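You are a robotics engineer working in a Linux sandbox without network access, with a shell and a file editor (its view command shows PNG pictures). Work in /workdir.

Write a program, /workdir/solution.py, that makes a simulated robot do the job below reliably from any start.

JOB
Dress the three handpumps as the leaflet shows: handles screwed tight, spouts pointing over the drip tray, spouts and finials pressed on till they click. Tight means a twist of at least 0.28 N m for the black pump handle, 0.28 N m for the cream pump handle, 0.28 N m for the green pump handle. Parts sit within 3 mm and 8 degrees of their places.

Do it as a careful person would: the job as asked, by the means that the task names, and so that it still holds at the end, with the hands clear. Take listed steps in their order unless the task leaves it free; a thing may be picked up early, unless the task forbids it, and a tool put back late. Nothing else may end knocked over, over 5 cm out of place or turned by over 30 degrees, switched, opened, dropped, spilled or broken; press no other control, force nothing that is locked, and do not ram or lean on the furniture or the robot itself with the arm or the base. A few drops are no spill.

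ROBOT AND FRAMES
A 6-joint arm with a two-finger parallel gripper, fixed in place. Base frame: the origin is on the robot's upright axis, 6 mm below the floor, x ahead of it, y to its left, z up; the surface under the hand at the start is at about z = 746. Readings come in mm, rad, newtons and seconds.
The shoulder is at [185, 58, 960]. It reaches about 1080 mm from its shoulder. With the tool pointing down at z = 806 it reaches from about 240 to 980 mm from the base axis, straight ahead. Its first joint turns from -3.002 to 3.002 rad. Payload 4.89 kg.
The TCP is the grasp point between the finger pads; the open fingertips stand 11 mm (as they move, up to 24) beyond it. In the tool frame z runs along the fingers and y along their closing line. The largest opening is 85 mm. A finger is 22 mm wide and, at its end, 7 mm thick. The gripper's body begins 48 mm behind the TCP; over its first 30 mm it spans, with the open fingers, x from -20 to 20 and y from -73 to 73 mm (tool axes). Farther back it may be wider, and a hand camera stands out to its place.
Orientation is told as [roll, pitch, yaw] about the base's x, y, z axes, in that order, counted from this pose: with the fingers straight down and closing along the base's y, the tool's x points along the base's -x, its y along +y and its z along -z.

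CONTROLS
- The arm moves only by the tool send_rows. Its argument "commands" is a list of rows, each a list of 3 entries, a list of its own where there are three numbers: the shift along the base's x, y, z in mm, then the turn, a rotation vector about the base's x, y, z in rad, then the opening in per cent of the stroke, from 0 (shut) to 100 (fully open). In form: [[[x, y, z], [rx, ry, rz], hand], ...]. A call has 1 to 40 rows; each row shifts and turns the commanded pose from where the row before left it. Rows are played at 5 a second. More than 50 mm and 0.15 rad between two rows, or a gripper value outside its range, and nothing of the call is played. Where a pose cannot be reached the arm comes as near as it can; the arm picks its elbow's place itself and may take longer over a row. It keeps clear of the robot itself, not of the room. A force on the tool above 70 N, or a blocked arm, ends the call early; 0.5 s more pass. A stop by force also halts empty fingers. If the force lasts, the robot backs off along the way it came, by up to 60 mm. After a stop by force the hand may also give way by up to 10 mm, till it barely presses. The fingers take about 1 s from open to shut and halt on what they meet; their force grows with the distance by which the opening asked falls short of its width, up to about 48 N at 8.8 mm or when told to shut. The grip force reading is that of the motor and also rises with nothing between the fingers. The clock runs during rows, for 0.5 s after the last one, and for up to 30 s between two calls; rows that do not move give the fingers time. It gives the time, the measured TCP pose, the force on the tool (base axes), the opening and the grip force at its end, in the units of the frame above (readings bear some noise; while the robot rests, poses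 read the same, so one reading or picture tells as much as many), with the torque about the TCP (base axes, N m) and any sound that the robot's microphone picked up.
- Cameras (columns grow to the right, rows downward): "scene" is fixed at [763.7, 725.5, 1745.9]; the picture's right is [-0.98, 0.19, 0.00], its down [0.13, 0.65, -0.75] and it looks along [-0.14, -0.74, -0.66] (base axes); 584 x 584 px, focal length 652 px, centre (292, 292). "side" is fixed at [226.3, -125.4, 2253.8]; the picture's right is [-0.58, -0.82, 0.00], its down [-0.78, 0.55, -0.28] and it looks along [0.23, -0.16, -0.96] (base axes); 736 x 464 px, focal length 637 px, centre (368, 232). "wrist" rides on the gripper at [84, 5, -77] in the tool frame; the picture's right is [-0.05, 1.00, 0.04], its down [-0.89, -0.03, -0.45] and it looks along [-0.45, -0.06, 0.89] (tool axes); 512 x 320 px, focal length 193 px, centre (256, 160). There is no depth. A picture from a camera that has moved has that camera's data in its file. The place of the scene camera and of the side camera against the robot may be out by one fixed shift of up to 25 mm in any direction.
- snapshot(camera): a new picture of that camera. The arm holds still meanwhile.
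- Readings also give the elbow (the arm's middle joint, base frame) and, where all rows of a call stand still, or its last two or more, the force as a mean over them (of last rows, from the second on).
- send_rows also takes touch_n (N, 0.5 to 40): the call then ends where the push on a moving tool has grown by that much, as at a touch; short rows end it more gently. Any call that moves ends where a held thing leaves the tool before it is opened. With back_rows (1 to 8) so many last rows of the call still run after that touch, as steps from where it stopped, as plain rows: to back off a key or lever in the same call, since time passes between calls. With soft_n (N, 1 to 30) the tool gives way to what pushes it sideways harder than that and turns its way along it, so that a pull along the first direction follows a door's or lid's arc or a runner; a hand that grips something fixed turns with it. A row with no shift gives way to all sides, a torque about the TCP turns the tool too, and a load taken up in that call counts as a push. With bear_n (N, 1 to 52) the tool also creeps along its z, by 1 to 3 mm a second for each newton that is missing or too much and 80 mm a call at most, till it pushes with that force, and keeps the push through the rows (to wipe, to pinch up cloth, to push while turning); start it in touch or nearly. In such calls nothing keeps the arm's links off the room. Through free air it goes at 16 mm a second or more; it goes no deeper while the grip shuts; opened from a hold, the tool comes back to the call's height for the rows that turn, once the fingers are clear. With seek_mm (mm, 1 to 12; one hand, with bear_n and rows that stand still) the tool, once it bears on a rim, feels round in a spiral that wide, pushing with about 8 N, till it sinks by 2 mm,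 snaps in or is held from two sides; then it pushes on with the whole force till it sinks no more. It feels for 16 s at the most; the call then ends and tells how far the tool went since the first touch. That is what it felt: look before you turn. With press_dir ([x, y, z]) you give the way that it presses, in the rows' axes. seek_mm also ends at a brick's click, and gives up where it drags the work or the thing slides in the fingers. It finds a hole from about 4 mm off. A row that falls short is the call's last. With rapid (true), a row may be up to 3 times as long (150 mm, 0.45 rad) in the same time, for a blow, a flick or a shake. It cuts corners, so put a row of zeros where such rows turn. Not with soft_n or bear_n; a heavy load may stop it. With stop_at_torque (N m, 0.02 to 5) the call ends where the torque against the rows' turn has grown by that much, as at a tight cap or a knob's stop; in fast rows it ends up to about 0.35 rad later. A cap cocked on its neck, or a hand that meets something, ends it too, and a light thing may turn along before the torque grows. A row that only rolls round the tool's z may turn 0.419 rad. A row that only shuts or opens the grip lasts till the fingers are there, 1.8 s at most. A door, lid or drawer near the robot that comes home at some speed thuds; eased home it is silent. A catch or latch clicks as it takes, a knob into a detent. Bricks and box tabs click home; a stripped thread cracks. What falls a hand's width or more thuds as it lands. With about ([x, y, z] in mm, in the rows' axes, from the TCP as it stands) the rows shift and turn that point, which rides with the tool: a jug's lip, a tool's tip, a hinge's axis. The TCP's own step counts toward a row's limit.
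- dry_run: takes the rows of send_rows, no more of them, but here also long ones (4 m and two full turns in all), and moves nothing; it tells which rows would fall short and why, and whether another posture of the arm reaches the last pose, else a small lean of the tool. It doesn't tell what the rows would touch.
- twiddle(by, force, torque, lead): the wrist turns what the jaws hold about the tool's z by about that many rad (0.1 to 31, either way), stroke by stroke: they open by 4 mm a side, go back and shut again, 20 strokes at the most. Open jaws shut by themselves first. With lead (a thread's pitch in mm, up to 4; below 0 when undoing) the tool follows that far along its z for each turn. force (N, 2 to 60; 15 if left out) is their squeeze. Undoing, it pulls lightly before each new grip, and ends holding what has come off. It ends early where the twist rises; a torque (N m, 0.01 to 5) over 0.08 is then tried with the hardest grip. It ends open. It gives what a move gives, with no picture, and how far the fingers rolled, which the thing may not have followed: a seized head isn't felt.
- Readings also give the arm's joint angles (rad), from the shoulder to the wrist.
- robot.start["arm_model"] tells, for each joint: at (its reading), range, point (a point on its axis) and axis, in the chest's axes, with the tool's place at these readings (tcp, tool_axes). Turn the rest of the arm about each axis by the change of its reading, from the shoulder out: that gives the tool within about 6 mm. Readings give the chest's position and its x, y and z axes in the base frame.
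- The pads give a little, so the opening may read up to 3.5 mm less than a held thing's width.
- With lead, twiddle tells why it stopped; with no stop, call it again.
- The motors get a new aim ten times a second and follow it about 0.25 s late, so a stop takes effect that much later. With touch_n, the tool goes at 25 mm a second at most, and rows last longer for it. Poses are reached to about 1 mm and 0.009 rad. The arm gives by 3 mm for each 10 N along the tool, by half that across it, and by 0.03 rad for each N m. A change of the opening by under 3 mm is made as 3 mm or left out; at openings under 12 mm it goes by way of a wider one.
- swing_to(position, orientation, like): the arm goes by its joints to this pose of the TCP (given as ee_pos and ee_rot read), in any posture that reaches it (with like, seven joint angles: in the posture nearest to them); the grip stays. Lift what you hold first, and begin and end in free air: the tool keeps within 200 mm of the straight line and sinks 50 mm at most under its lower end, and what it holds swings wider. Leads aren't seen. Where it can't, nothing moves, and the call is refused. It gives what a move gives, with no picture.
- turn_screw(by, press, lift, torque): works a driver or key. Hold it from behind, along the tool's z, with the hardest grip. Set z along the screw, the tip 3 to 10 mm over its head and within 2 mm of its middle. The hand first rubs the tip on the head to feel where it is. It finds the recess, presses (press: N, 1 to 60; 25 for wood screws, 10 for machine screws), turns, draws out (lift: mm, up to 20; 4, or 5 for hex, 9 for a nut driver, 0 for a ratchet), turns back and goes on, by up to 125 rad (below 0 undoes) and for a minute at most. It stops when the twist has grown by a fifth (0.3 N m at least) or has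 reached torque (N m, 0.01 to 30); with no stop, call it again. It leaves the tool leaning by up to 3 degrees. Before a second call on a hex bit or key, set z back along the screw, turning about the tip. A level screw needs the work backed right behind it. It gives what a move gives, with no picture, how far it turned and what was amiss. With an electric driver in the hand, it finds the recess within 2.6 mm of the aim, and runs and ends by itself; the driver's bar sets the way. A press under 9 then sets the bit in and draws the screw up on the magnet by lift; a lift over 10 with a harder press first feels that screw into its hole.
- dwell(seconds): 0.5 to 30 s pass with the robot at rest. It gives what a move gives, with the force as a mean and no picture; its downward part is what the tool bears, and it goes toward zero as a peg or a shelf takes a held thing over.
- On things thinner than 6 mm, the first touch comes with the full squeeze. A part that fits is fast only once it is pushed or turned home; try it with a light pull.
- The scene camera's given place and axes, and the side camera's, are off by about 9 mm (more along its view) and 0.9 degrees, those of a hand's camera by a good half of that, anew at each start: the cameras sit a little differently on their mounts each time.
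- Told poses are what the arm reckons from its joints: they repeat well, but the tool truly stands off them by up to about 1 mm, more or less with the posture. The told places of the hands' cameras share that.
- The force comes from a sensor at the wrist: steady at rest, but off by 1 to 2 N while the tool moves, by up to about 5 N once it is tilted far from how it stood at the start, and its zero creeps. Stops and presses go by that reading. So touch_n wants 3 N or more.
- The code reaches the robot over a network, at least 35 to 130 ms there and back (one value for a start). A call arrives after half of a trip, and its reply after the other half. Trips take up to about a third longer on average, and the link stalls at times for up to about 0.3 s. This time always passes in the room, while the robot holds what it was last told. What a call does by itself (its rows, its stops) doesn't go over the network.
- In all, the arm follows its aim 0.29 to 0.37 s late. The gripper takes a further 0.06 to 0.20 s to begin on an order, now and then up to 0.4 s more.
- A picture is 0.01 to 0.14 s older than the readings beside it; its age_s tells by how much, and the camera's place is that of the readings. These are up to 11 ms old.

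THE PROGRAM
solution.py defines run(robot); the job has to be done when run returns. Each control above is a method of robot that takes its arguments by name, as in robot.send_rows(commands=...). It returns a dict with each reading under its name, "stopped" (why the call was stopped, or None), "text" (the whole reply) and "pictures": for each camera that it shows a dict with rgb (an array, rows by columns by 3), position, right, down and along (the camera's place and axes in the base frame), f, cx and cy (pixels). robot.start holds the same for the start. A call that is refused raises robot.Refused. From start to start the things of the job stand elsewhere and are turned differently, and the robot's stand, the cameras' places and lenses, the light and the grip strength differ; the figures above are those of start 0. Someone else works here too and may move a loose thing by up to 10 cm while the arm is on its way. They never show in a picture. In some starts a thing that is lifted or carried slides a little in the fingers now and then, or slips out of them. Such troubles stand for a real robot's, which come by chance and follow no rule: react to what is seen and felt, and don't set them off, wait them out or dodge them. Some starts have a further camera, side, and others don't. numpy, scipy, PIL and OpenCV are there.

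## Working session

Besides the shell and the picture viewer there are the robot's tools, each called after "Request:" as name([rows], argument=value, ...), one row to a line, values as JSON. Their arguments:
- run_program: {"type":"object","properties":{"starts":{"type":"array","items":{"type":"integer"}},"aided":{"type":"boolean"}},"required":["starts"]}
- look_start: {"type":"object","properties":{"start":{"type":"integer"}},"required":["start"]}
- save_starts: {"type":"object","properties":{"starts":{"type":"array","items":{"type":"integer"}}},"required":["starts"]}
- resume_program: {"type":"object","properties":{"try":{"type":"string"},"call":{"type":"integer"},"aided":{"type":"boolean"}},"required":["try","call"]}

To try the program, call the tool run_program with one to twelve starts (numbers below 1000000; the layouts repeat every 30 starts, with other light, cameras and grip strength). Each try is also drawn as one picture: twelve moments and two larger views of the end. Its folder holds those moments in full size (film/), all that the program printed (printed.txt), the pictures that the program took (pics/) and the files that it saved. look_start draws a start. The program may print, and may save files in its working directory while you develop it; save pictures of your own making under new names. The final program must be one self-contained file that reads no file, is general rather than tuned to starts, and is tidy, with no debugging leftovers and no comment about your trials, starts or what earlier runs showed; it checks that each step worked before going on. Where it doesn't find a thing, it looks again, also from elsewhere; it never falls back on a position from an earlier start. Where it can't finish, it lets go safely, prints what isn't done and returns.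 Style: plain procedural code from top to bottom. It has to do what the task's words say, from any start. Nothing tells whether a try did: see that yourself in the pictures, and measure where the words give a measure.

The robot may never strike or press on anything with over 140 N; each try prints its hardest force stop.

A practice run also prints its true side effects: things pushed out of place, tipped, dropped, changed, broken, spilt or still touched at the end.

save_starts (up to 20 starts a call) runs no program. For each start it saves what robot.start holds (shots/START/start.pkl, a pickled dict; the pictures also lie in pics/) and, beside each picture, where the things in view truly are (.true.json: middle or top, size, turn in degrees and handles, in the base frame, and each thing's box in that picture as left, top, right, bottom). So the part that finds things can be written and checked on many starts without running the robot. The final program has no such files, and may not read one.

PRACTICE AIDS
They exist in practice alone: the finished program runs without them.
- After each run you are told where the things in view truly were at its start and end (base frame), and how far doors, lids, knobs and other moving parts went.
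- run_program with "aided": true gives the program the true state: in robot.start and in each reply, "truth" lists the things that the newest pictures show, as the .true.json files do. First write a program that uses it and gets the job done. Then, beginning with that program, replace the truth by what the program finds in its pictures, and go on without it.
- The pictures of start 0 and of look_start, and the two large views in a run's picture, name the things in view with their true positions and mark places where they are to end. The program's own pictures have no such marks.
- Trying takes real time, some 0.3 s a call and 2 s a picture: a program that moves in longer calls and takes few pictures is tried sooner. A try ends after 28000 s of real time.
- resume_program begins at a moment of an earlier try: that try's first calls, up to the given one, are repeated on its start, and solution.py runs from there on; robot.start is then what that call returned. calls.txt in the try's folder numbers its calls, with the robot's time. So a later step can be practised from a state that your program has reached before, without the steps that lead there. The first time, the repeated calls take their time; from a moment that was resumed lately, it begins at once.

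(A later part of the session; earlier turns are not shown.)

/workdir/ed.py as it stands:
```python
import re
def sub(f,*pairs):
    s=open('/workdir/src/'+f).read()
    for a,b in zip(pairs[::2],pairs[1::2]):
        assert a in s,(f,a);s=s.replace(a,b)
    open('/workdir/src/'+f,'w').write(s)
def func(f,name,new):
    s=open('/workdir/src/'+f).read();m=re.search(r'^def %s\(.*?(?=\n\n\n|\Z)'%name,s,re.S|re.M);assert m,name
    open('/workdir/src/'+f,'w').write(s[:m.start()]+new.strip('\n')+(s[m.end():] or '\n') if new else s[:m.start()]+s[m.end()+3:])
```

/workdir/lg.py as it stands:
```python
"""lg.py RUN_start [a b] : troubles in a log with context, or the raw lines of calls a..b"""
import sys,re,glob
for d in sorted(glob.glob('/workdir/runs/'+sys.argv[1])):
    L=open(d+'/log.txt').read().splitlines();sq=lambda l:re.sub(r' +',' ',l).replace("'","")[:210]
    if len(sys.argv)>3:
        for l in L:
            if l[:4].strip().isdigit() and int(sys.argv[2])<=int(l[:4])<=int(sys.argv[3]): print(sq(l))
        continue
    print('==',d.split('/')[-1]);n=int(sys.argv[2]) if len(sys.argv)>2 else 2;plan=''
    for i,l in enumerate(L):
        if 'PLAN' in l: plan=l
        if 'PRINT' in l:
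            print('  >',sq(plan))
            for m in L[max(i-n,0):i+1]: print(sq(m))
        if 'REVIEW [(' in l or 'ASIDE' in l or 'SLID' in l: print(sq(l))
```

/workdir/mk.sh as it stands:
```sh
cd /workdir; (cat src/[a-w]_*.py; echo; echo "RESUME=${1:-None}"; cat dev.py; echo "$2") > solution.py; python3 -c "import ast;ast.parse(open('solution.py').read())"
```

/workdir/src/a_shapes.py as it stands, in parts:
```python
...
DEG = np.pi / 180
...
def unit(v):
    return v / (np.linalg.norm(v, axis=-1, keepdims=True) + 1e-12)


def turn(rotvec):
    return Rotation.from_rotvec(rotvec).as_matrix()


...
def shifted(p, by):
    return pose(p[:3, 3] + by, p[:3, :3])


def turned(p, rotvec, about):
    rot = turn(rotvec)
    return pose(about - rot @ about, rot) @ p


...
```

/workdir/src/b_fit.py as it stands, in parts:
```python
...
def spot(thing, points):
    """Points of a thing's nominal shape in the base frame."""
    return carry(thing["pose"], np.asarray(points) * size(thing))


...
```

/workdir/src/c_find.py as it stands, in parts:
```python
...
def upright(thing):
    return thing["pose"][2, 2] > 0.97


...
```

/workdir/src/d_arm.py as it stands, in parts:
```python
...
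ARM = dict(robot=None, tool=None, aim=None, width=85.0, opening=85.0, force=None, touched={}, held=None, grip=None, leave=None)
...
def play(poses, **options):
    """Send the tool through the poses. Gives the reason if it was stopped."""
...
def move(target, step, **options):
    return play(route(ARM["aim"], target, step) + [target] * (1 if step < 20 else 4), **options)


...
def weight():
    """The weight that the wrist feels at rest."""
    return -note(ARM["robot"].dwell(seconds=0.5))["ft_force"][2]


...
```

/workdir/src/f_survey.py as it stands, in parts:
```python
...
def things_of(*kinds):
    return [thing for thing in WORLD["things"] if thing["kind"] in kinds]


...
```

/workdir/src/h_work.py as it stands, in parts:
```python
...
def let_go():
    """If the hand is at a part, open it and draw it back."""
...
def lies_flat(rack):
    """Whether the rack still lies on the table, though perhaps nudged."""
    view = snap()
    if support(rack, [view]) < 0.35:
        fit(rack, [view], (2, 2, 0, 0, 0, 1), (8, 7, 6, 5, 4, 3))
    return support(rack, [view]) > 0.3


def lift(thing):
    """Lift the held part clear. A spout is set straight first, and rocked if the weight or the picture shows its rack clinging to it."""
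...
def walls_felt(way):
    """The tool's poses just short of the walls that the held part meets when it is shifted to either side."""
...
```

```bash
cd /workdir && python3 lg.py 032_start47 167 200 | cut -c1-190 | sed 's/array//; s/stopped in row.*/STOP/'
```

```text
 167 434.2 check spout moved(tool) [-0.1 -0.1 -0.1] [0.1 0.3 0.3] edge 0.80 paint 0.72 
 168 435.4 . (2, ([-0. , -0.1, -0.5])) {touch_n: 6} p [190.2, -904.5, 816.6] F [-0.4, 0.0, 0.9] T [0.08, -0.03, 0.01] w 26.5 
 169 436.5 . twiddle {seconds: 0.5} p [190.3, -904.5, 816.6] F [-0.3, 0.0, 0.6] T [0.08, -0.03, 0.01] w 26.5 
 170 438.4 . (2, ([0., 0., 0.])) p [190.4, -904.4, 816.9] F [-0.1, 0.6, 2.0] T [0.08, -0.09, 0.03] w 9.9 
 171 439.6 . (2, ([-1.3, 1.2, -0.1])) {touch_n: 8} p [189.0, -903.1, 816.8] F [-0.2, -1.0, 1.1] T [0.25, 0.0, 0.05] w 9.9 
 172 441.5 . (6, ([ 0., 0., 21.])) p [188.3, -903.7, 837.2] F [0.3, 0.1, -0.8] T [0.08, -0.03, -0.01] w 9.9 
 173 442.8 . (3, ([0., 0., 9.])) p [188.6, -903.6, 847.1] F [-0.8, -1.1, -0.9] T [0.21, -0.09, 0.06] w 9.9 
 174 443.9 . twiddle {seconds: 0.5} p [188.5, -903.6, 847.1] F [-0.7, -1.0, -0.8] T [0.22, -0.07, 0.05] w 9.9 
 174 443.9 WEIGHT 1.40
 176 445.1 . (2, ([ 0. , 0. , 44.5])) p [188.6, -902.9, 891.3] F [-1.0, 0.0, -1.8] T [0.03, -0.13, 0.03] w 9.9 
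 177 449.7 . (19, ([195.1, 281. , -0. ])) p [383.4, -622.9, 891.1] F [-1.1, -0.4, -0.6] T [0.14, -0.11, 0.06] w 9.9 
 178 449.7 SLID spout [2.9 0. 9.3] 
 178 449.7 inhand spout moved(tool) [2.9 0. 9.3] [ 0. 1.5 -0. ] edge 0.66 paint 0.83 
 179 450.9 . (1, ([ 0. , 0. , 15.7])) p [383.3, -622.9, 906.6] F [-0.3, -0.9, -0.8] T [0.19, 0.0, 0.03] w 9.9 
 180 453.3 . (8, ([-0.6, 1. , -6.4])) p [382.8, -620.9, 900.9] F [0.0, -1.2, -0.3] T [0.25, 0.06, 0.06] w 9.9 
 181 453.3 inhand spout moved(tool) [0. 0. 0.] [0. 0. 0.] edge 0.67 paint 0.75 
 182 456.1 . (9, ([ 0. , -1. , -35.2])) {touch_n: 5} p [383.3, -622.1, 865.2] F [-0.6, -1.0, -0.4] T [0.23, -0.01, 0.08] w 9.9 
 183 456.1 inhand spout moved(tool) [0. 0. 0.] [0. 0. 0.] edge 0.57 paint 0.80 
 184 457.5 . (2, ([-0.5, 0.2, 0.5])) {touch_n: 5} p [382.2, -622.3, 865.9] F [-0.6, -1.0, -0.3] T [0.22, -0.03, 0.07] w 9.9 
 185 458.6 . (2, ([ 0.6, 0.4, -0.2])) {touch_n: 6} p [383.4, -622.2, 865.5] F [-0.7, -0.9, 0.0] T [0.22, -0.02, 0.07] w 9.9 
 186 459.8 . (2, ([-0.6, 0.3, 0.2])) {touch_n: 6} p [382.2, -621.6, 866.1] F [-0.2, -1.0, -0.4] T [0.22, 0.02, 0.05] w 9.9 
 187 462.5 . (15, ([ 0. , 0. , -33.4])) {touch_n: 4} p [381.8, -620.4, 845.5] F [-1.5, 0.7, -0.3] T [0.25, 0.04, 0.05] w 9.9 STOP
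 188 463.9 . (7, ([5.1, 6.1, 1. ])) {touch_n: 4} p [382.7, -620.0, 846.6] F [-1.9, -0.4, -0.3] T [0.09, 0.04, 0.02] w 9.9 STOP
 189 465.0 . (2, ([-0.9, -0.4, -1.1])) p [381.7, -620.5, 845.2] F [-3.0, -1.7, -0.4] T [0.1, 0.1, 0.04] w 9.9 
 190 466.4 . (7, ([-5.1, -6.1, 1. ])) {touch_n: 4} p [381.0, -621.1, 844.6] F [-0.3, 1.0, 0.1] T [0.28, 0.04, 0.05] w 9.9 STOP
 191 467.5 . (2, ([0.8, 0.7, 0.9])) p [382.1, -620.6, 846.5] F [-1.4, 1.0, -0.4] T [0.13, -0.07, 0.03] w 9.9 
 191 467.5 WALLS spout [-0.6 0.5]
 191 467.5 INSERTED spout [-1. 0.9 4.8] [-0.4 0.2 0.5]
 192 468.8 . (3, ([-0.2, 0.1, -5. ])) p [381.9, -620.3, 843.8] F [-2.3, 2.6, 5.5] T [0.4, -0.03, 0.1] w 9.9 
 193 470.2 . (3, ([-0.3, 0.3, -5. ])) p [379.7, -618.7, 842.7] F [-6.2, 8.8, 13.5] T [0.04, -0.39, -0.05] w 9.9 snap 
 194 471.5 . (3, ([-1.7, 1.3, 7.2])) p [379.6, -618.7, 842.7] F [-0.7, 2.7, -0.5] T [0.38, 0.04, 0.06] w 9.9 
 195 473.0 . (2, ([0., 0., 0.])) p [380.6, -619.7, 843.4] F [-0.3, -0.7, 1.7] T [0.2, 0.02, 0.03] w 26.5 
 196 475.0 . (6, ([-15.8, 13.3, 40. ])) p [364.7, -606.0, 882.6] F [-0.4, -0.7, 1.0] T [0.18, -0.02, 0.03] w 26.5 
 197 475.0 stayed spout moved(tool) [0. 0. 0.] [0. 0. 0.] edge 0.69 paint 0.82 
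 198 476.6 . (4, ([ 0. , 0. , 92.5])) p [364.7, -605.6, 975.5] F [0.0, -0.8, 0.5] T [0.17, 0.02, 0.02] w 26.5 
 199 482.1 . (20, ([175.8, 190.2, 52.4])) p [540.3, -415.6, 1028.4] F [-1.3, -0.1, 1.7] T [0.14, -0.27, 0.06] w 85.3 
```

```bash
cd /workdir && cat > e1.py <<'E'
from ed import *
func('h_work.py','walls_felt','''def walls_felt(way):
    """The tool's poses just short of the walls that the held part meets when it is eased up and shifted to either side."""
    begin, found = shifted(ARM["tool"], Z), []
    move(begin, 5)
    for step in np.outer((1, -1), unit(way * [1, 1, 0])):
        if move(shifted(begin, 8 * step), 1.5, touch_n=4):
            found.append(shifted(ARM["tool"], -1.5 * step))
        move(begin, 5)
    return found
''')
E
python3 e1.py; sed -n '/^def walls_felt/,/^def taken_in/p' src/h_work.py; sh mk.sh "('030_start47',161,5)" "BIAS.update(spout=[(0,0,0,-3.5,0,0)])"
```

```text
def walls_felt(way):
    """The tool's poses just short of the walls that the held part meets when it is eased up and shifted to either side."""
    begin, found = shifted(ARM["tool"], Z), []
    move(begin, 5)
    for step in np.outer((1, -1), unit(way * [1, 1, 0])):
        if move(shifted(begin, 8 * step), 1.5, touch_n=4):
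            found.append(shifted(ARM["tool"], -1.5 * step))
        move(begin, 5)
    return found


def in_recess(tray):
    """Whether the tray lies between both ends of its recess; it is left midway. An end that rests on the rim is drawn off it."""
    ends = walls_felt(tray["pose"][:3, 0])
    if len(ends) == 1:
        move(ends[0], 2.5)
        move(shifted(ends[0], -10 * Z), 2.5, touch_n=9)
        ends = walls_felt(tray["pose"][:3, 0])
    if len(ends) == 2:
        move(shifted(ends[0], (ends[1] - ends[0])[:3, 3] / 2), 2.5)
    return len(ends) == 2


def taken_in(thing, goal):
```

Request:
resume_program(try="030_start47", call=161, aided=true)

```text
start 47: the program ran to its end; ended at 636 s after 89 calls; force stops 0; side effects: none; picture: runs/033_start47/film.png
truly, at the start (base frame, mm): drip tray middle [265.0, -418.0, 749.0], turned -139.0 degrees; drip grid middle [246.0, -667.0, 753.0], turned -38.0 degrees; pillar collar middle [692.0, -476.0, 746.0], turned -45.0 degrees; red pump clip middle [52.0, -583.0, 775.0], turned -165.0 degrees; handle ferrule middle [903.0, -266.0, 752.0], turned 100.0 degrees; pillar collar middle [770.0, -87.0, 746.0], turned -30.0 degrees; blue pump clip middle [155.0, -972.0, 775.0], turned -103.0 degrees; handle ferrule middle [566.0, -360.0, 752.0], turned 16.0 degrees; pillar collar middle [751.0, -387.0, 746.0], turned 27.0 degrees; yellow pump clip middle [172.0, -726.0, 775.0], turned -132.0 degrees; handle ferrule middle [838.0, -396.0, 752.0], turned -27.0 degrees; black pump handle middle [666.0, -134.0, 768.0], turned -10.0 degrees; brass finial middle [537.0, -69.0, 753.0], turned 157.0 degrees; swan neck spout middle [66.0, -765.0, 837.0], turned -138.0 degrees; cream pump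 handle middle [610.0, -425.0, 762.0], turned 136.0 degrees; brass finial middle [442.0, -229.0, 753.0], turned -123.0 degrees
truly, at the end (base frame, mm): drip tray middle [506.0, -583.0, 755.0], turned 50.0 degrees; drip grid middle [505.0, -582.0, 763.0], turned -131.0 degrees; pillar collar middle [692.0, -476.0, 746.0], turned -45.0 degrees; red pump clip middle [52.0, -583.0, 775.0], turned -165.0 degrees; handle ferrule middle [903.0, -266.0, 752.0], turned 100.0 degrees; pillar collar middle [770.0, -87.0, 746.0], turned -30.0 degrees; blue pump clip middle [155.0, -972.0, 775.0], turned -103.0 degrees; handle ferrule middle [566.0, -360.0, 752.0], turned 16.0 degrees; pillar collar middle [751.0, -387.0, 746.0], turned 27.0 degrees; yellow pump clip middle [172.0, -726.0, 775.0], turned -132.0 degrees; handle ferrule middle [838.0, -396.0, 752.0], turned -27.0 degrees; black pump handle middle [666.0, -134.0, 768.0], turned -10.0 degrees; brass finial middle [537.0, -69.0, 753.0], turned 157.0 degrees; swan neck spout middle [549.0, -475.0, 854.0], turned -130.0 degrees; cream pump handle middle [630.0, -265.0, 755.0], turned 30.0 degrees; brass finial middle [442.0, -229.0, 753.0], turned -123.0 degrees
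Trouble: the spout has slid too far in the fingers.
The three pumps are dressed.
plinth [ 414.  -504.8  737.8] yaw -130.0 s 0.999 real 187
```

```bash
cd /workdir && python3 lg.py 033_start47 169 245 | cut -c1-170 | sed 's/array//; s/stopped in row.*/STOP/; s/ T \[[^]]*\]//' | head -75
```

```text
 169 436.0 . twiddle {seconds: 0.5} p [189.5, -904.0, 817.1] F [-0.5, -0.2, 0.9] w 26.5 
 170 437.9 . (2, ([0., 0., 0.])) p [189.5, -904.0, 817.1] F [-0.2, -0.1, 1.3] w 9.9 
 170 437.9 PRINT BIASED [ 0. 0. 0. -3.5 0. 0. ]
 171 439.3 . (3, ([-3.4, 3.6, -0.4])) {touch_n: 8} p [186.7, -900.1, 817.2] F [2.3, -3.3, 3.8] w 9.9 
 172 441.2 . (6, ([ 0., 0., 21.])) p [186.0, -900.3, 837.4] F [-0.2, -0.6, -0.6] w 9.9 
 173 442.5 . (3, ([0., 0., 9.])) p [186.2, -900.8, 846.8] F [-0.6, -0.5, -0.5] w 9.9 
 174 443.6 . twiddle {seconds: 0.5} p [186.2, -900.8, 846.5] F [-0.7, -0.5, -0.7] w 9.9 
 174 443.6 WEIGHT 1.60
 176 444.8 . (2, ([ 0., 0., 45.])) p [186.3, -899.8, 891.2] F [0.0, -1.5, -0.8] w 9.9 
 177 449.4 . (19, ([193.5, 281.2, 1.2])) p [379.7, -619.6, 892.8] F [0.2, -0.9, -0.2] w 9.9 
 178 449.4 SLID spout [0.7 0. 3.8] 
 178 449.4 inhand spout moved(tool) [0.7 0. 3.8] [-0. 1.5 0. ] edge 0.68 paint 0.83 
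 178 449.4 PRINT Trouble: the spout has slid too far in the fingers.
 179 451.2 . (1, ([0. , 0. , 7.9])) p [379.6, -619.5, 900.0] F [-0.2, -1.0, -0.9] w 9.9 
 180 458.6 . (33, ([-328. , -129.4, -6.5])) p [52.0, -748.6, 894.2] F [0.6, 1.2, -1.0] w 9.9 
 181 458.6 SLID spout [ 0.8 -0. -6.3] 
 181 458.6 inhand spout moved(tool) [ 0.8 -0. -6.3] [ 0. -4.5 -0. ] edge 0.60 paint 0.78 
 182 461.8 . (9, ([-3.1, 0.1, -2.3])) p [49.1, -749.3, 891.8] F [0.5, 0.8, -1.3] w 9.9 
 183 461.8 inhand spout moved(tool) [0. 0. 0.] [0. 0. 0.] edge 0.63 paint 0.88 
 184 465.2 . (12, ([ -0.2, 0.8, -52. ])) {touch_n: 5} p [48.6, -747.8, 840.2] F [-0.2, -0.5, -0.8] w 9.9 
 185 466.4 . (2, ([ 0.3, -0.7, -0.4])) {touch_n: 6} p [49.3, -748.2, 839.5] F [-0.6, 0.2, -0.6] w 9.9 
 186 466.4 SLID spout [-3.3 -0. 6.3] 
 186 466.4 inhand spout moved(tool) [-3.3 -0. 6.3] [-0. 7.5 0. ] edge 0.72 paint 0.63 
 187 467.8 . (2, ([ 1.3, -3.2, -0.6])) {touch_n: 5} p [50.4, -751.1, 839.2] F [0.6, 0.9, -2.0] w 9.9 
 188 469.9 . (15, ([ 0. , 0. , -33.3])) {touch_n: 4} p [51.0, -751.5, 825.9] F [0.2, 1.2, 1.2] w 9.9 STOP
 189 487.3 . (5, ([0., 0., 0.])) {bear_n: 8, seek_mm: 3, press_dir: [0, 0, -1]} p [52.7, -752.4, 825.5] F [-3.2, 5.7, 6.5] w 9.9 
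 190 488.3 . (9, ([ 0. , 0. , -19.6])) {touch_n: 4} p [52.7, -752.9, 825.7] F [-2.0, 3.6, 0.2] w 9.9 STOP
 191 505.7 . (5, ([0., 0., 0.])) {bear_n: 8, seek_mm: 5, press_dir: [0, 0, -1]} p [52.2, -746.6, 825.4] F [-6.4, 3.2, 7.7] w 9.9 
 192 506.8 . (9, ([ 0. , 0. , -19.4])) {touch_n: 4} p [52.2, -746.5, 825.5] F [-0.1, 1.9, -0.1] w 9.9 STOP
 193 508.7 . (6, ([ 0. , 0. , 23.5])) p [52.4, -747.0, 848.7] F [-0.3, 0.9, -1.6] w 9.9 
 194 510.2 . (4, ([ -1.6, -4.9, -10.1])) {touch_n: 5} p [51.1, -751.2, 838.2] F [0.4, 0.6, -1.0] w 9.9 
 195 510.2 SLID spout [ 1.8 0. -3.9] 
 195 510.2 inhand spout moved(tool) [ 1.8 0. -3.9] [-0. -4.5 0. ] edge 0.69 paint 0.71 
 196 511.6 . (2, ([-1.5, 1.5, 1.2])) {touch_n: 5} p [49.3, -750.0, 839.3] F [-0.3, 0.2, -2.0] w 9.9 
 197 513.4 . (15, ([ 0. , 0. , -32.9])) {touch_n: 4} p [49.4, -750.1, 832.2] F [0.5, 1.2, 0.0] w 9.9 STOP
 198 526.3 . (5, ([0., 0., 0.])) {bear_n: 8, seek_mm: 5, press_dir: [0, 0, -1]} p [50.1, -744.4, 818.0] F [0.0, 0.9, 0.9] w 9.9 STOP
 199 527.5 . (6, ([ 0. , 0. , -11.5])) {touch_n: 4} p [50.1, -744.4, 817.7] F [0.4, 1.0, 0.7] w 9.9 STOP
 199 527.5 INSERTED spout [0.8 5. 2.2] [-0.2 -0.3 -0.1]
 200 529.0 . (2, ([0., 0., 0.])) p [50.1, -744.4, 817.7] F [0.2, 0.6, 0.1] w 26.5 
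 201 531.0 . (6, ([ 10.7, -18.6, 39.6])) p [60.8, -762.6, 856.8] F [-0.8, 0.6, -0.8] w 26.5 
 202 531.0 stayed spout moved(tool) [0. 0. 0.] [0. 0. 0.] edge 0.37 paint 0.87 
 203 532.9 . (5, ([ 0. , 0. , 105.7])) p [60.8, -763.2, 963.2] F [-0.2, 1.0, -1.3] w 26.5 
 204 536.9 . (16, ([-61.1, 58.6, 67.3])) p [-0.0, -704.8, 1030.4] F [-0.3, 0.0, 0.3] w 85.3 
 206 541.3 . (18, ([19.3, -1.7, 1.7])) p [19.7, -706.4, 1031.7] F [-1.2, 0.5, -0.2] w 85.3 
 208 545.7 . (18, ([ 42.8, -25. , -1.4])) p [62.5, -731.2, 1030.3] F [-1.0, 1.0, -0.3] w 85.3 
 209 545.7 REVIEW []
 209 545.7 PLAN spout seat c9 24/27 hold (0, 0, 38) open 28/26 r 741 cpu 6
 210 563.6 . (36, ([ -6.1, -25.7, -73.4])) p [56.3, -757.8, 956.3] F [0.4, 0.8, -0.1] w 27.6 
 211 563.6 check spout moved(tool) [-1. -0.4 -1.6] [-0.1 0. -0.2] edge 0.70 paint 0.81 
 212 570.6 . (31, ([ -8.7, 17.3, -139.4])) {touch_n: 6} p [47.6, -739.3, 817.7] F [0.1, -0.1, 0.1] w 27.6 
 213 571.8 . (2, ([ 0. , -1.2, -0.7])) {touch_n: 6} p [47.8, -740.4, 816.7] F [0.0, 0.2, 0.0] w 27.6 
 214 571.8 check spout moved(tool) [-0.2 0. -0.5] [-0.1 0. -0.1] edge 0.76 paint 0.79 
 215 573.0 . (2, ([-0.1, -0.1, 0.8])) {touch_n: 6} p [48.0, -741.1, 817.5] F [-0.4, 0.3, -0.3] w 27.6 
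 216 574.1 . (2, ([-0.3, 0.6, 0. ])) {touch_n: 6} p [47.6, -740.1, 817.9] F [0.1, 0.3, -0.2] w 27.6 
 217 575.2 . twiddle {seconds: 0.5} p [47.6, -740.1, 817.8] F [-0.1, 0.3, -0.6] w 27.6 
 218 577.1 . (2, ([0., 0., 0.])) p [47.6, -740.1, 817.8] F [0.0, 0.1, -0.5] w 9.9 
 219 578.2 . (2, ([ 1.3, -2.2, -0.1])) {touch_n: 8} p [48.8, -742.3, 817.8] F [-0.2, 0.4, -1.0] w 9.9 
 220 580.2 . (6, ([ 0., 0., 21.])) p [48.6, -742.3, 838.9] F [-0.5, 0.3, -2.1] w 9.9 
 221 581.5 . (3, ([0., 0., 9.])) p [48.4, -742.5, 847.6] F [-0.2, 0.6, -2.3] w 9.9 
 222 582.6 . twiddle {seconds: 0.5} p [48.4, -742.4, 847.5] F [-0.1, 0.6, -2.4] w 9.9 
 222 582.6 WEIGHT 1.80
 224 583.8 . (2, ([ 0. , 0. , 44.9])) p [48.4, -742.7, 892.9] F [0.1, 0.6, -2.4] w 9.9 
 225 591.4 . (34, ([334.6, 120.2, -0. ])) p [383.4, -621.8, 892.8] F [-1.1, 0.4, 0.1] w 9.9 
 226 591.4 inhand spout moved(tool) [0. 0. 0.] [0. 0. 0.] edge 0.71 paint 0.77 
 227 594.2 . (9, ([ -0.4, -0.4, -35.2])) {touch_n: 5} p [383.6, -622.5, 857.3] F [-0.8, -1.0, 0.3] w 9.9 
 228 595.3 . (2, ([-0.6, 0.3, 0.3])) {touch_n: 6} p [382.8, -622.0, 857.7] F [-1.1, -0.3, 0.4] w 9.9 
 229 595.3 inhand spout moved(tool) [ 0. 0. -0.] [-0. 0. -0.] edge 0.68 paint 0.78 
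 230 596.7 . (2, ([ 0.2, -0.2, -0.1])) {touch_n: 5} p [382.9, -622.0, 857.3] F [-1.0, -0.9, 0.4] w 9.9 
 231 599.7 . (15, ([ 0. , 0. , -32.7])) {touch_n: 4} p [383.2, -622.1, 834.7] F [-0.4, -0.5, 1.8] w 9.9 STOP
 232 600.8 . (2, ([0., 0., 1.])) p [383.2, -622.0, 835.4] F [-0.6, -0.5, 0.1] w 9.9 
 233 602.3 . (7, ([5.1, 6.1, 0. ])) {touch_n: 4} p [383.7, -621.0, 835.7] F [-2.1, -2.7, 0.0] w 9.9 STOP
 234 603.5 . (2, ([-0.5, -1.1, 0. ])) p [383.8, -621.7, 835.6] F [-1.1, -0.8, -0.1] w 9.9 
 235 604.8 . (7, ([-5.1, -6.1, 0. ])) {touch_n: 4} p [383.2, -622.0, 835.2] F [-0.1, 0.4, 0.1] w 9.9 STOP
 236 605.9 . (2, ([ 0. , -0.1, 0.5])) p [383.3, -621.7, 835.6] F [-0.6, -0.6, 0.0] w 9.9 
 236 605.9 WALLS spout [-0.3 1.6]
```

```bash
cd /workdir && sh mk.sh "('030_start47',173,5)" "
def survey(seats):
    resumed(seats);st=[s['state'] for s in many('/workdir/runs/030_start47/shots.pkl') if s['state']['n']==173][0]
    t=WORLD['things'][st['held']];t['tare']=-0.9;ARM.update(held=t,grip=st['arm']['grip'],touched=t,opening=0,leave=(t,26))
    foot,rack=spot(t,9*Z)-30*Z,things_of('spout rack')[0];weight();straight=shifted(ARM['aim'],-29.3*Z)
    for rock, heavy in ((1.5, 2.5), (3, 2.8), (4, 3.2)):
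        move(straight, 3, touch_n=8)
        play([shifted(turned(straight, rock * DEG * turn(Z * k) @ X, foot), Z * k) for k in range(1, 22, 1 if rock else 4)])
        move(shifted(straight, 30 * Z), 5)
        log('PRINT',weight(),lies_flat(rack))
    del seats[4:]
"
```

```text
(no output)
```

Request:
resume_program(try="030_start47", call=173, aided=true)

```text
start 47: the program ran to its end; ended at 470 s after 15 calls; force stops 0; side effects: none; picture: runs/034_start47/film.png
truly, at the start (base frame, mm): drip tray middle [265.0, -418.0, 749.0], turned -139.0 degrees; drip grid middle [246.0, -667.0, 753.0], turned -38.0 degrees; pillar collar middle [692.0, -476.0, 746.0], turned -45.0 degrees; red pump clip middle [52.0, -583.0, 775.0], turned -165.0 degrees; handle ferrule middle [903.0, -266.0, 752.0], turned 100.0 degrees; pillar collar middle [770.0, -87.0, 746.0], turned -30.0 degrees; blue pump clip middle [155.0, -972.0, 775.0], turned -103.0 degrees; handle ferrule middle [566.0, -360.0, 752.0], turned 16.0 degrees; pillar collar middle [751.0, -387.0, 746.0], turned 27.0 degrees; yellow pump clip middle [172.0, -726.0, 775.0], turned -132.0 degrees; handle ferrule middle [838.0, -396.0, 752.0], turned -27.0 degrees; black pump handle middle [666.0, -134.0, 768.0], turned -10.0 degrees; brass finial middle [537.0, -69.0, 753.0], turned 157.0 degrees; swan neck spout middle [66.0, -765.0, 837.0], turned -138.0 degrees; cream pump handle middle [610.0, -425.0, 762.0], turned 136.0 degrees; brass finial middle [442.0, -229.0, 753.0], turned -123.0 degrees
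truly, at the end (base frame, mm): drip tray middle [506.0, -583.0, 755.0], turned 50.0 degrees; drip grid middle [505.0, -582.0, 763.0], turned -131.0 degrees; pillar collar middle [692.0, -476.0, 746.0], turned -45.0 degrees; red pump clip middle [52.0, -583.0, 775.0], turned -165.0 degrees; handle ferrule middle [903.0, -266.0, 752.0], turned 100.0 degrees; pillar collar middle [770.0, -87.0, 746.0], turned -30.0 degrees; blue pump clip middle [154.0, -973.0, 775.0], turned -101.0 degrees; handle ferrule middle [566.0, -360.0, 752.0], turned 16.0 degrees; pillar collar middle [751.0, -387.0, 746.0], turned 27.0 degrees; yellow pump clip middle [172.0, -726.0, 775.0], turned -132.0 degrees; handle ferrule middle [838.0, -396.0, 752.0], turned -27.0 degrees; black pump handle middle [666.0, -134.0, 768.0], turned -10.0 degrees; brass finial middle [537.0, -69.0, 753.0], turned 157.0 degrees; swan neck spout middle [549.0, -475.0, 854.0], turned -130.0 degrees; cream pump handle middle [630.0, -265.0, 755.0], turned 30.0 degrees; brass finial middle [442.0, -229.0, 753.0], turned -123.0 degrees
Trouble: the spout slipped out of the fingers.
Trouble: the spout slipped out of the fingers.
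Trouble: the spout slipped out of the fingers.
Not done: no part is fitted.
plinth [ 414.  -504.8  737.8] yaw -130.0 s 0.999 real 24
```

```bash
cd /workdir && cat runs/034_start47/log.txt | cut -c1-230 | sed 's/array//; s/  */ /g' | head -24
```

```text
 174 442.9 . twiddle {'seconds': 0.5} p [188.9, -902.8, 847.4] F [-0.5, -0.6, -1.1] T [0.17, -0.03, 0.02] w 9.1 
 174 442.9 WEIGHT 2.00
 175 444.8 . (11, ([ 0. , 0. , -29.3])) {'touch_n': 8} p [188.7, -902.5, 838.8] F [0.1, -1.6, 1.5] T [0.23, 0.07, 0.02] w 9.1 stopped in row 6: the force on the tool changed by as much as was asked; th 
 176 449.7 . (21, ([1.5, 0.5, 0.3])) p [190.2, -902.5, 839.4] F [-1.4, -0.1, -0.5] T [0.13, -0.11, 0.04] w 9.1 
 177 451.0 . (3, ([-1.3, -0.8, 9. ])) p [189.3, -902.8, 847.8] F [-0.5, -0.6, -1.0] T [0.17, -0.02, 0.04] w 9.1 
 178 452.1 . twiddle {'seconds': 0.5} p [189.3, -902.8, 847.9] F [-0.6, -0.9, -0.9] T [0.22, -0.02, 0.04] w 9.1 
 178 452.1 WEIGHT 1.80
 179 452.1 PRINT 0.9 True
 180 454.5 . (11, ([ -0.4, 0. , -29.8])) {'touch_n': 8} p [189.1, -903.0, 831.3] F [-0.9, -0.4, 1.5] T [0.13, -0.06, 0.03] w 9.1 stopped in row 9: the force on the tool changed by as much as was asked; th 
 181 459.4 . (21, ([2.3, 1.8, 7.7])) p [191.2, -901.7, 838.8] F [-0.4, -1.4, 0.2] T [0.33, 0.04, 0.06] w 8.8 
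 182 460.8 . (3, ([-2.5, -1.6, 9.1])) p [189.4, -903.3, 847.3] F [0.0, -0.4, -0.2] T [0.18, 0.07, 0.0] w 8.8 
 183 461.8 . twiddle {'seconds': 0.5} p [189.4, -903.3, 847.2] F [0.0, -0.4, -0.2] T [0.18, 0.08, 0.0] w 8.8 
 183 461.8 WEIGHT 1.10
 184 461.8 PRINT 0.2 True
 185 464.4 . (11, ([ -0.5, 0.5, -29.1])) {'touch_n': 8} p [187.2, -902.8, 829.4] F [-1.2, -0.1, 1.8] T [0.04, 0.04, -0.04] w 8.3 stopped in row 10: the force on the tool changed by as much as was asked; t 
 186 467.3 . (21, ([5. , 2.2, 9.6])) p [186.2, -902.1, 828.4] F [0.2, 0.0, 0.9] T [0.07, 0.05, -0.01] w 0.0 stopped in row 11: the held thing left the tool; the commanded pose is now 
 186 467.3 PRINT Trouble: the spout slipped out of the fingers.
 174 468.5 . twiddle {'seconds': 0.5} p [186.2, -902.1, 828.5] F [0.1, 0.1, 0.3] T [0.04, 0.01, -0.01] w 0.0 
 174 468.5 PRINT Trouble: the spout slipped out of the fingers.
 174 469.7 . twiddle {'seconds': 0.5} p [186.2, -902.1, 828.5] F [-0.2, 0.1, 0.6] T [0.05, -0.01, 0.0] w 0.0 
 174 469.7 PRINT Trouble: the spout slipped out of the fingers.
 174 469.7 PRINT Not done: no part is fitted.
```

```bash
cd /workdir && cat > e1.py <<'E'
from ed import *
func('h_work.py','lift','''def lift(thing):
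    """Lift the held part clear. A spout is set straight first, and rocked if the weight or the picture shows its rack clinging to it."""
    if thing["kind"] != "spout" or not upright(thing):
        move(shifted(ARM["aim"], 30 * Z), 5)
        return
    foot, rack = spot(thing, 9 * Z), things_of("spout rack")[0]
    straight = turned(ARM["aim"], np.cross(thing["pose"][:3, 2], Z), foot)
    for rock in np.array([0, 1.5, 3]) * DEG:
        move(straight, 3, touch_n=8)
        rises = np.arange(ARM["aim"][2, 3] - straight[2, 3] + 1, 22, 1 if rock else 4)
        play([shifted(turned(straight, rock * turn(Z * rise) @ X, foot), Z * rise) for rise in rises])
        move(shifted(straight, 34 * Z), 5)
        if weight() - thing["tare"] < 2.7 and (rack["pose"] is None or lies_flat(rack)):
            return
    move(straight, 3, touch_n=8)
    let_go()
    raise RuntimeError("the spout did not come out of its rack")
''')
E
python3 e1.py; sh mk.sh; grep -n "def lift" -A18 src/h_work.py | head -5
```

```text
72:def lift(thing):
73-    """Lift the held part clear. A spout is set straight first, and rocked if the weight or the picture shows its rack clinging to it."""
74-    if thing["kind"] != "spout" or not upright(thing):
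75-        move(shifted(ARM["aim"], 30 * Z), 5)
76-        return
```

```bash
cd /workdir && sed -n '/^def lift/,/^def slide_match/p' src/h_work.py | tail -16; sh mk.sh; tail -3 solution.py | cut -c1-100
ls runs | tail -3
```

```text
        return
    foot, rack = spot(thing, 9 * Z), things_of("spout rack")[0]
    straight = turned(ARM["aim"], np.cross(thing["pose"][:3, 2], Z), foot)
    for rock in np.array([0, 1.5, 3]) * DEG:
        move(straight, 3, touch_n=8)
        rises = np.arange(ARM["aim"][2, 3] - straight[2, 3] + 1, 22, 1 if rock else 4)
        play([shifted(turned(straight, rock * turn(Z * rise) @ X, foot), Z * rise) for rise in rises])
        move(shifted(straight, 34 * Z), 5)
        if weight() - thing["tare"] < 2.7 and (rack["pose"] is None or lies_flat(rack)):
            return
    move(straight, 3, touch_n=8)
    let_go()
    raise RuntimeError("the spout did not come out of its rack")


def slide_match(thing, view, index):
    P=things_of('plinth')[0];pickle.dump(state(),open('end.pkl','wb'))
    _print('plinth',P['pose'][:3,3],'yaw %.1f'%(heading(P['pose'][:3,0])/DEG),'s %.3f'%WORLD['size']

032_start47
033_start47
034_start47
```

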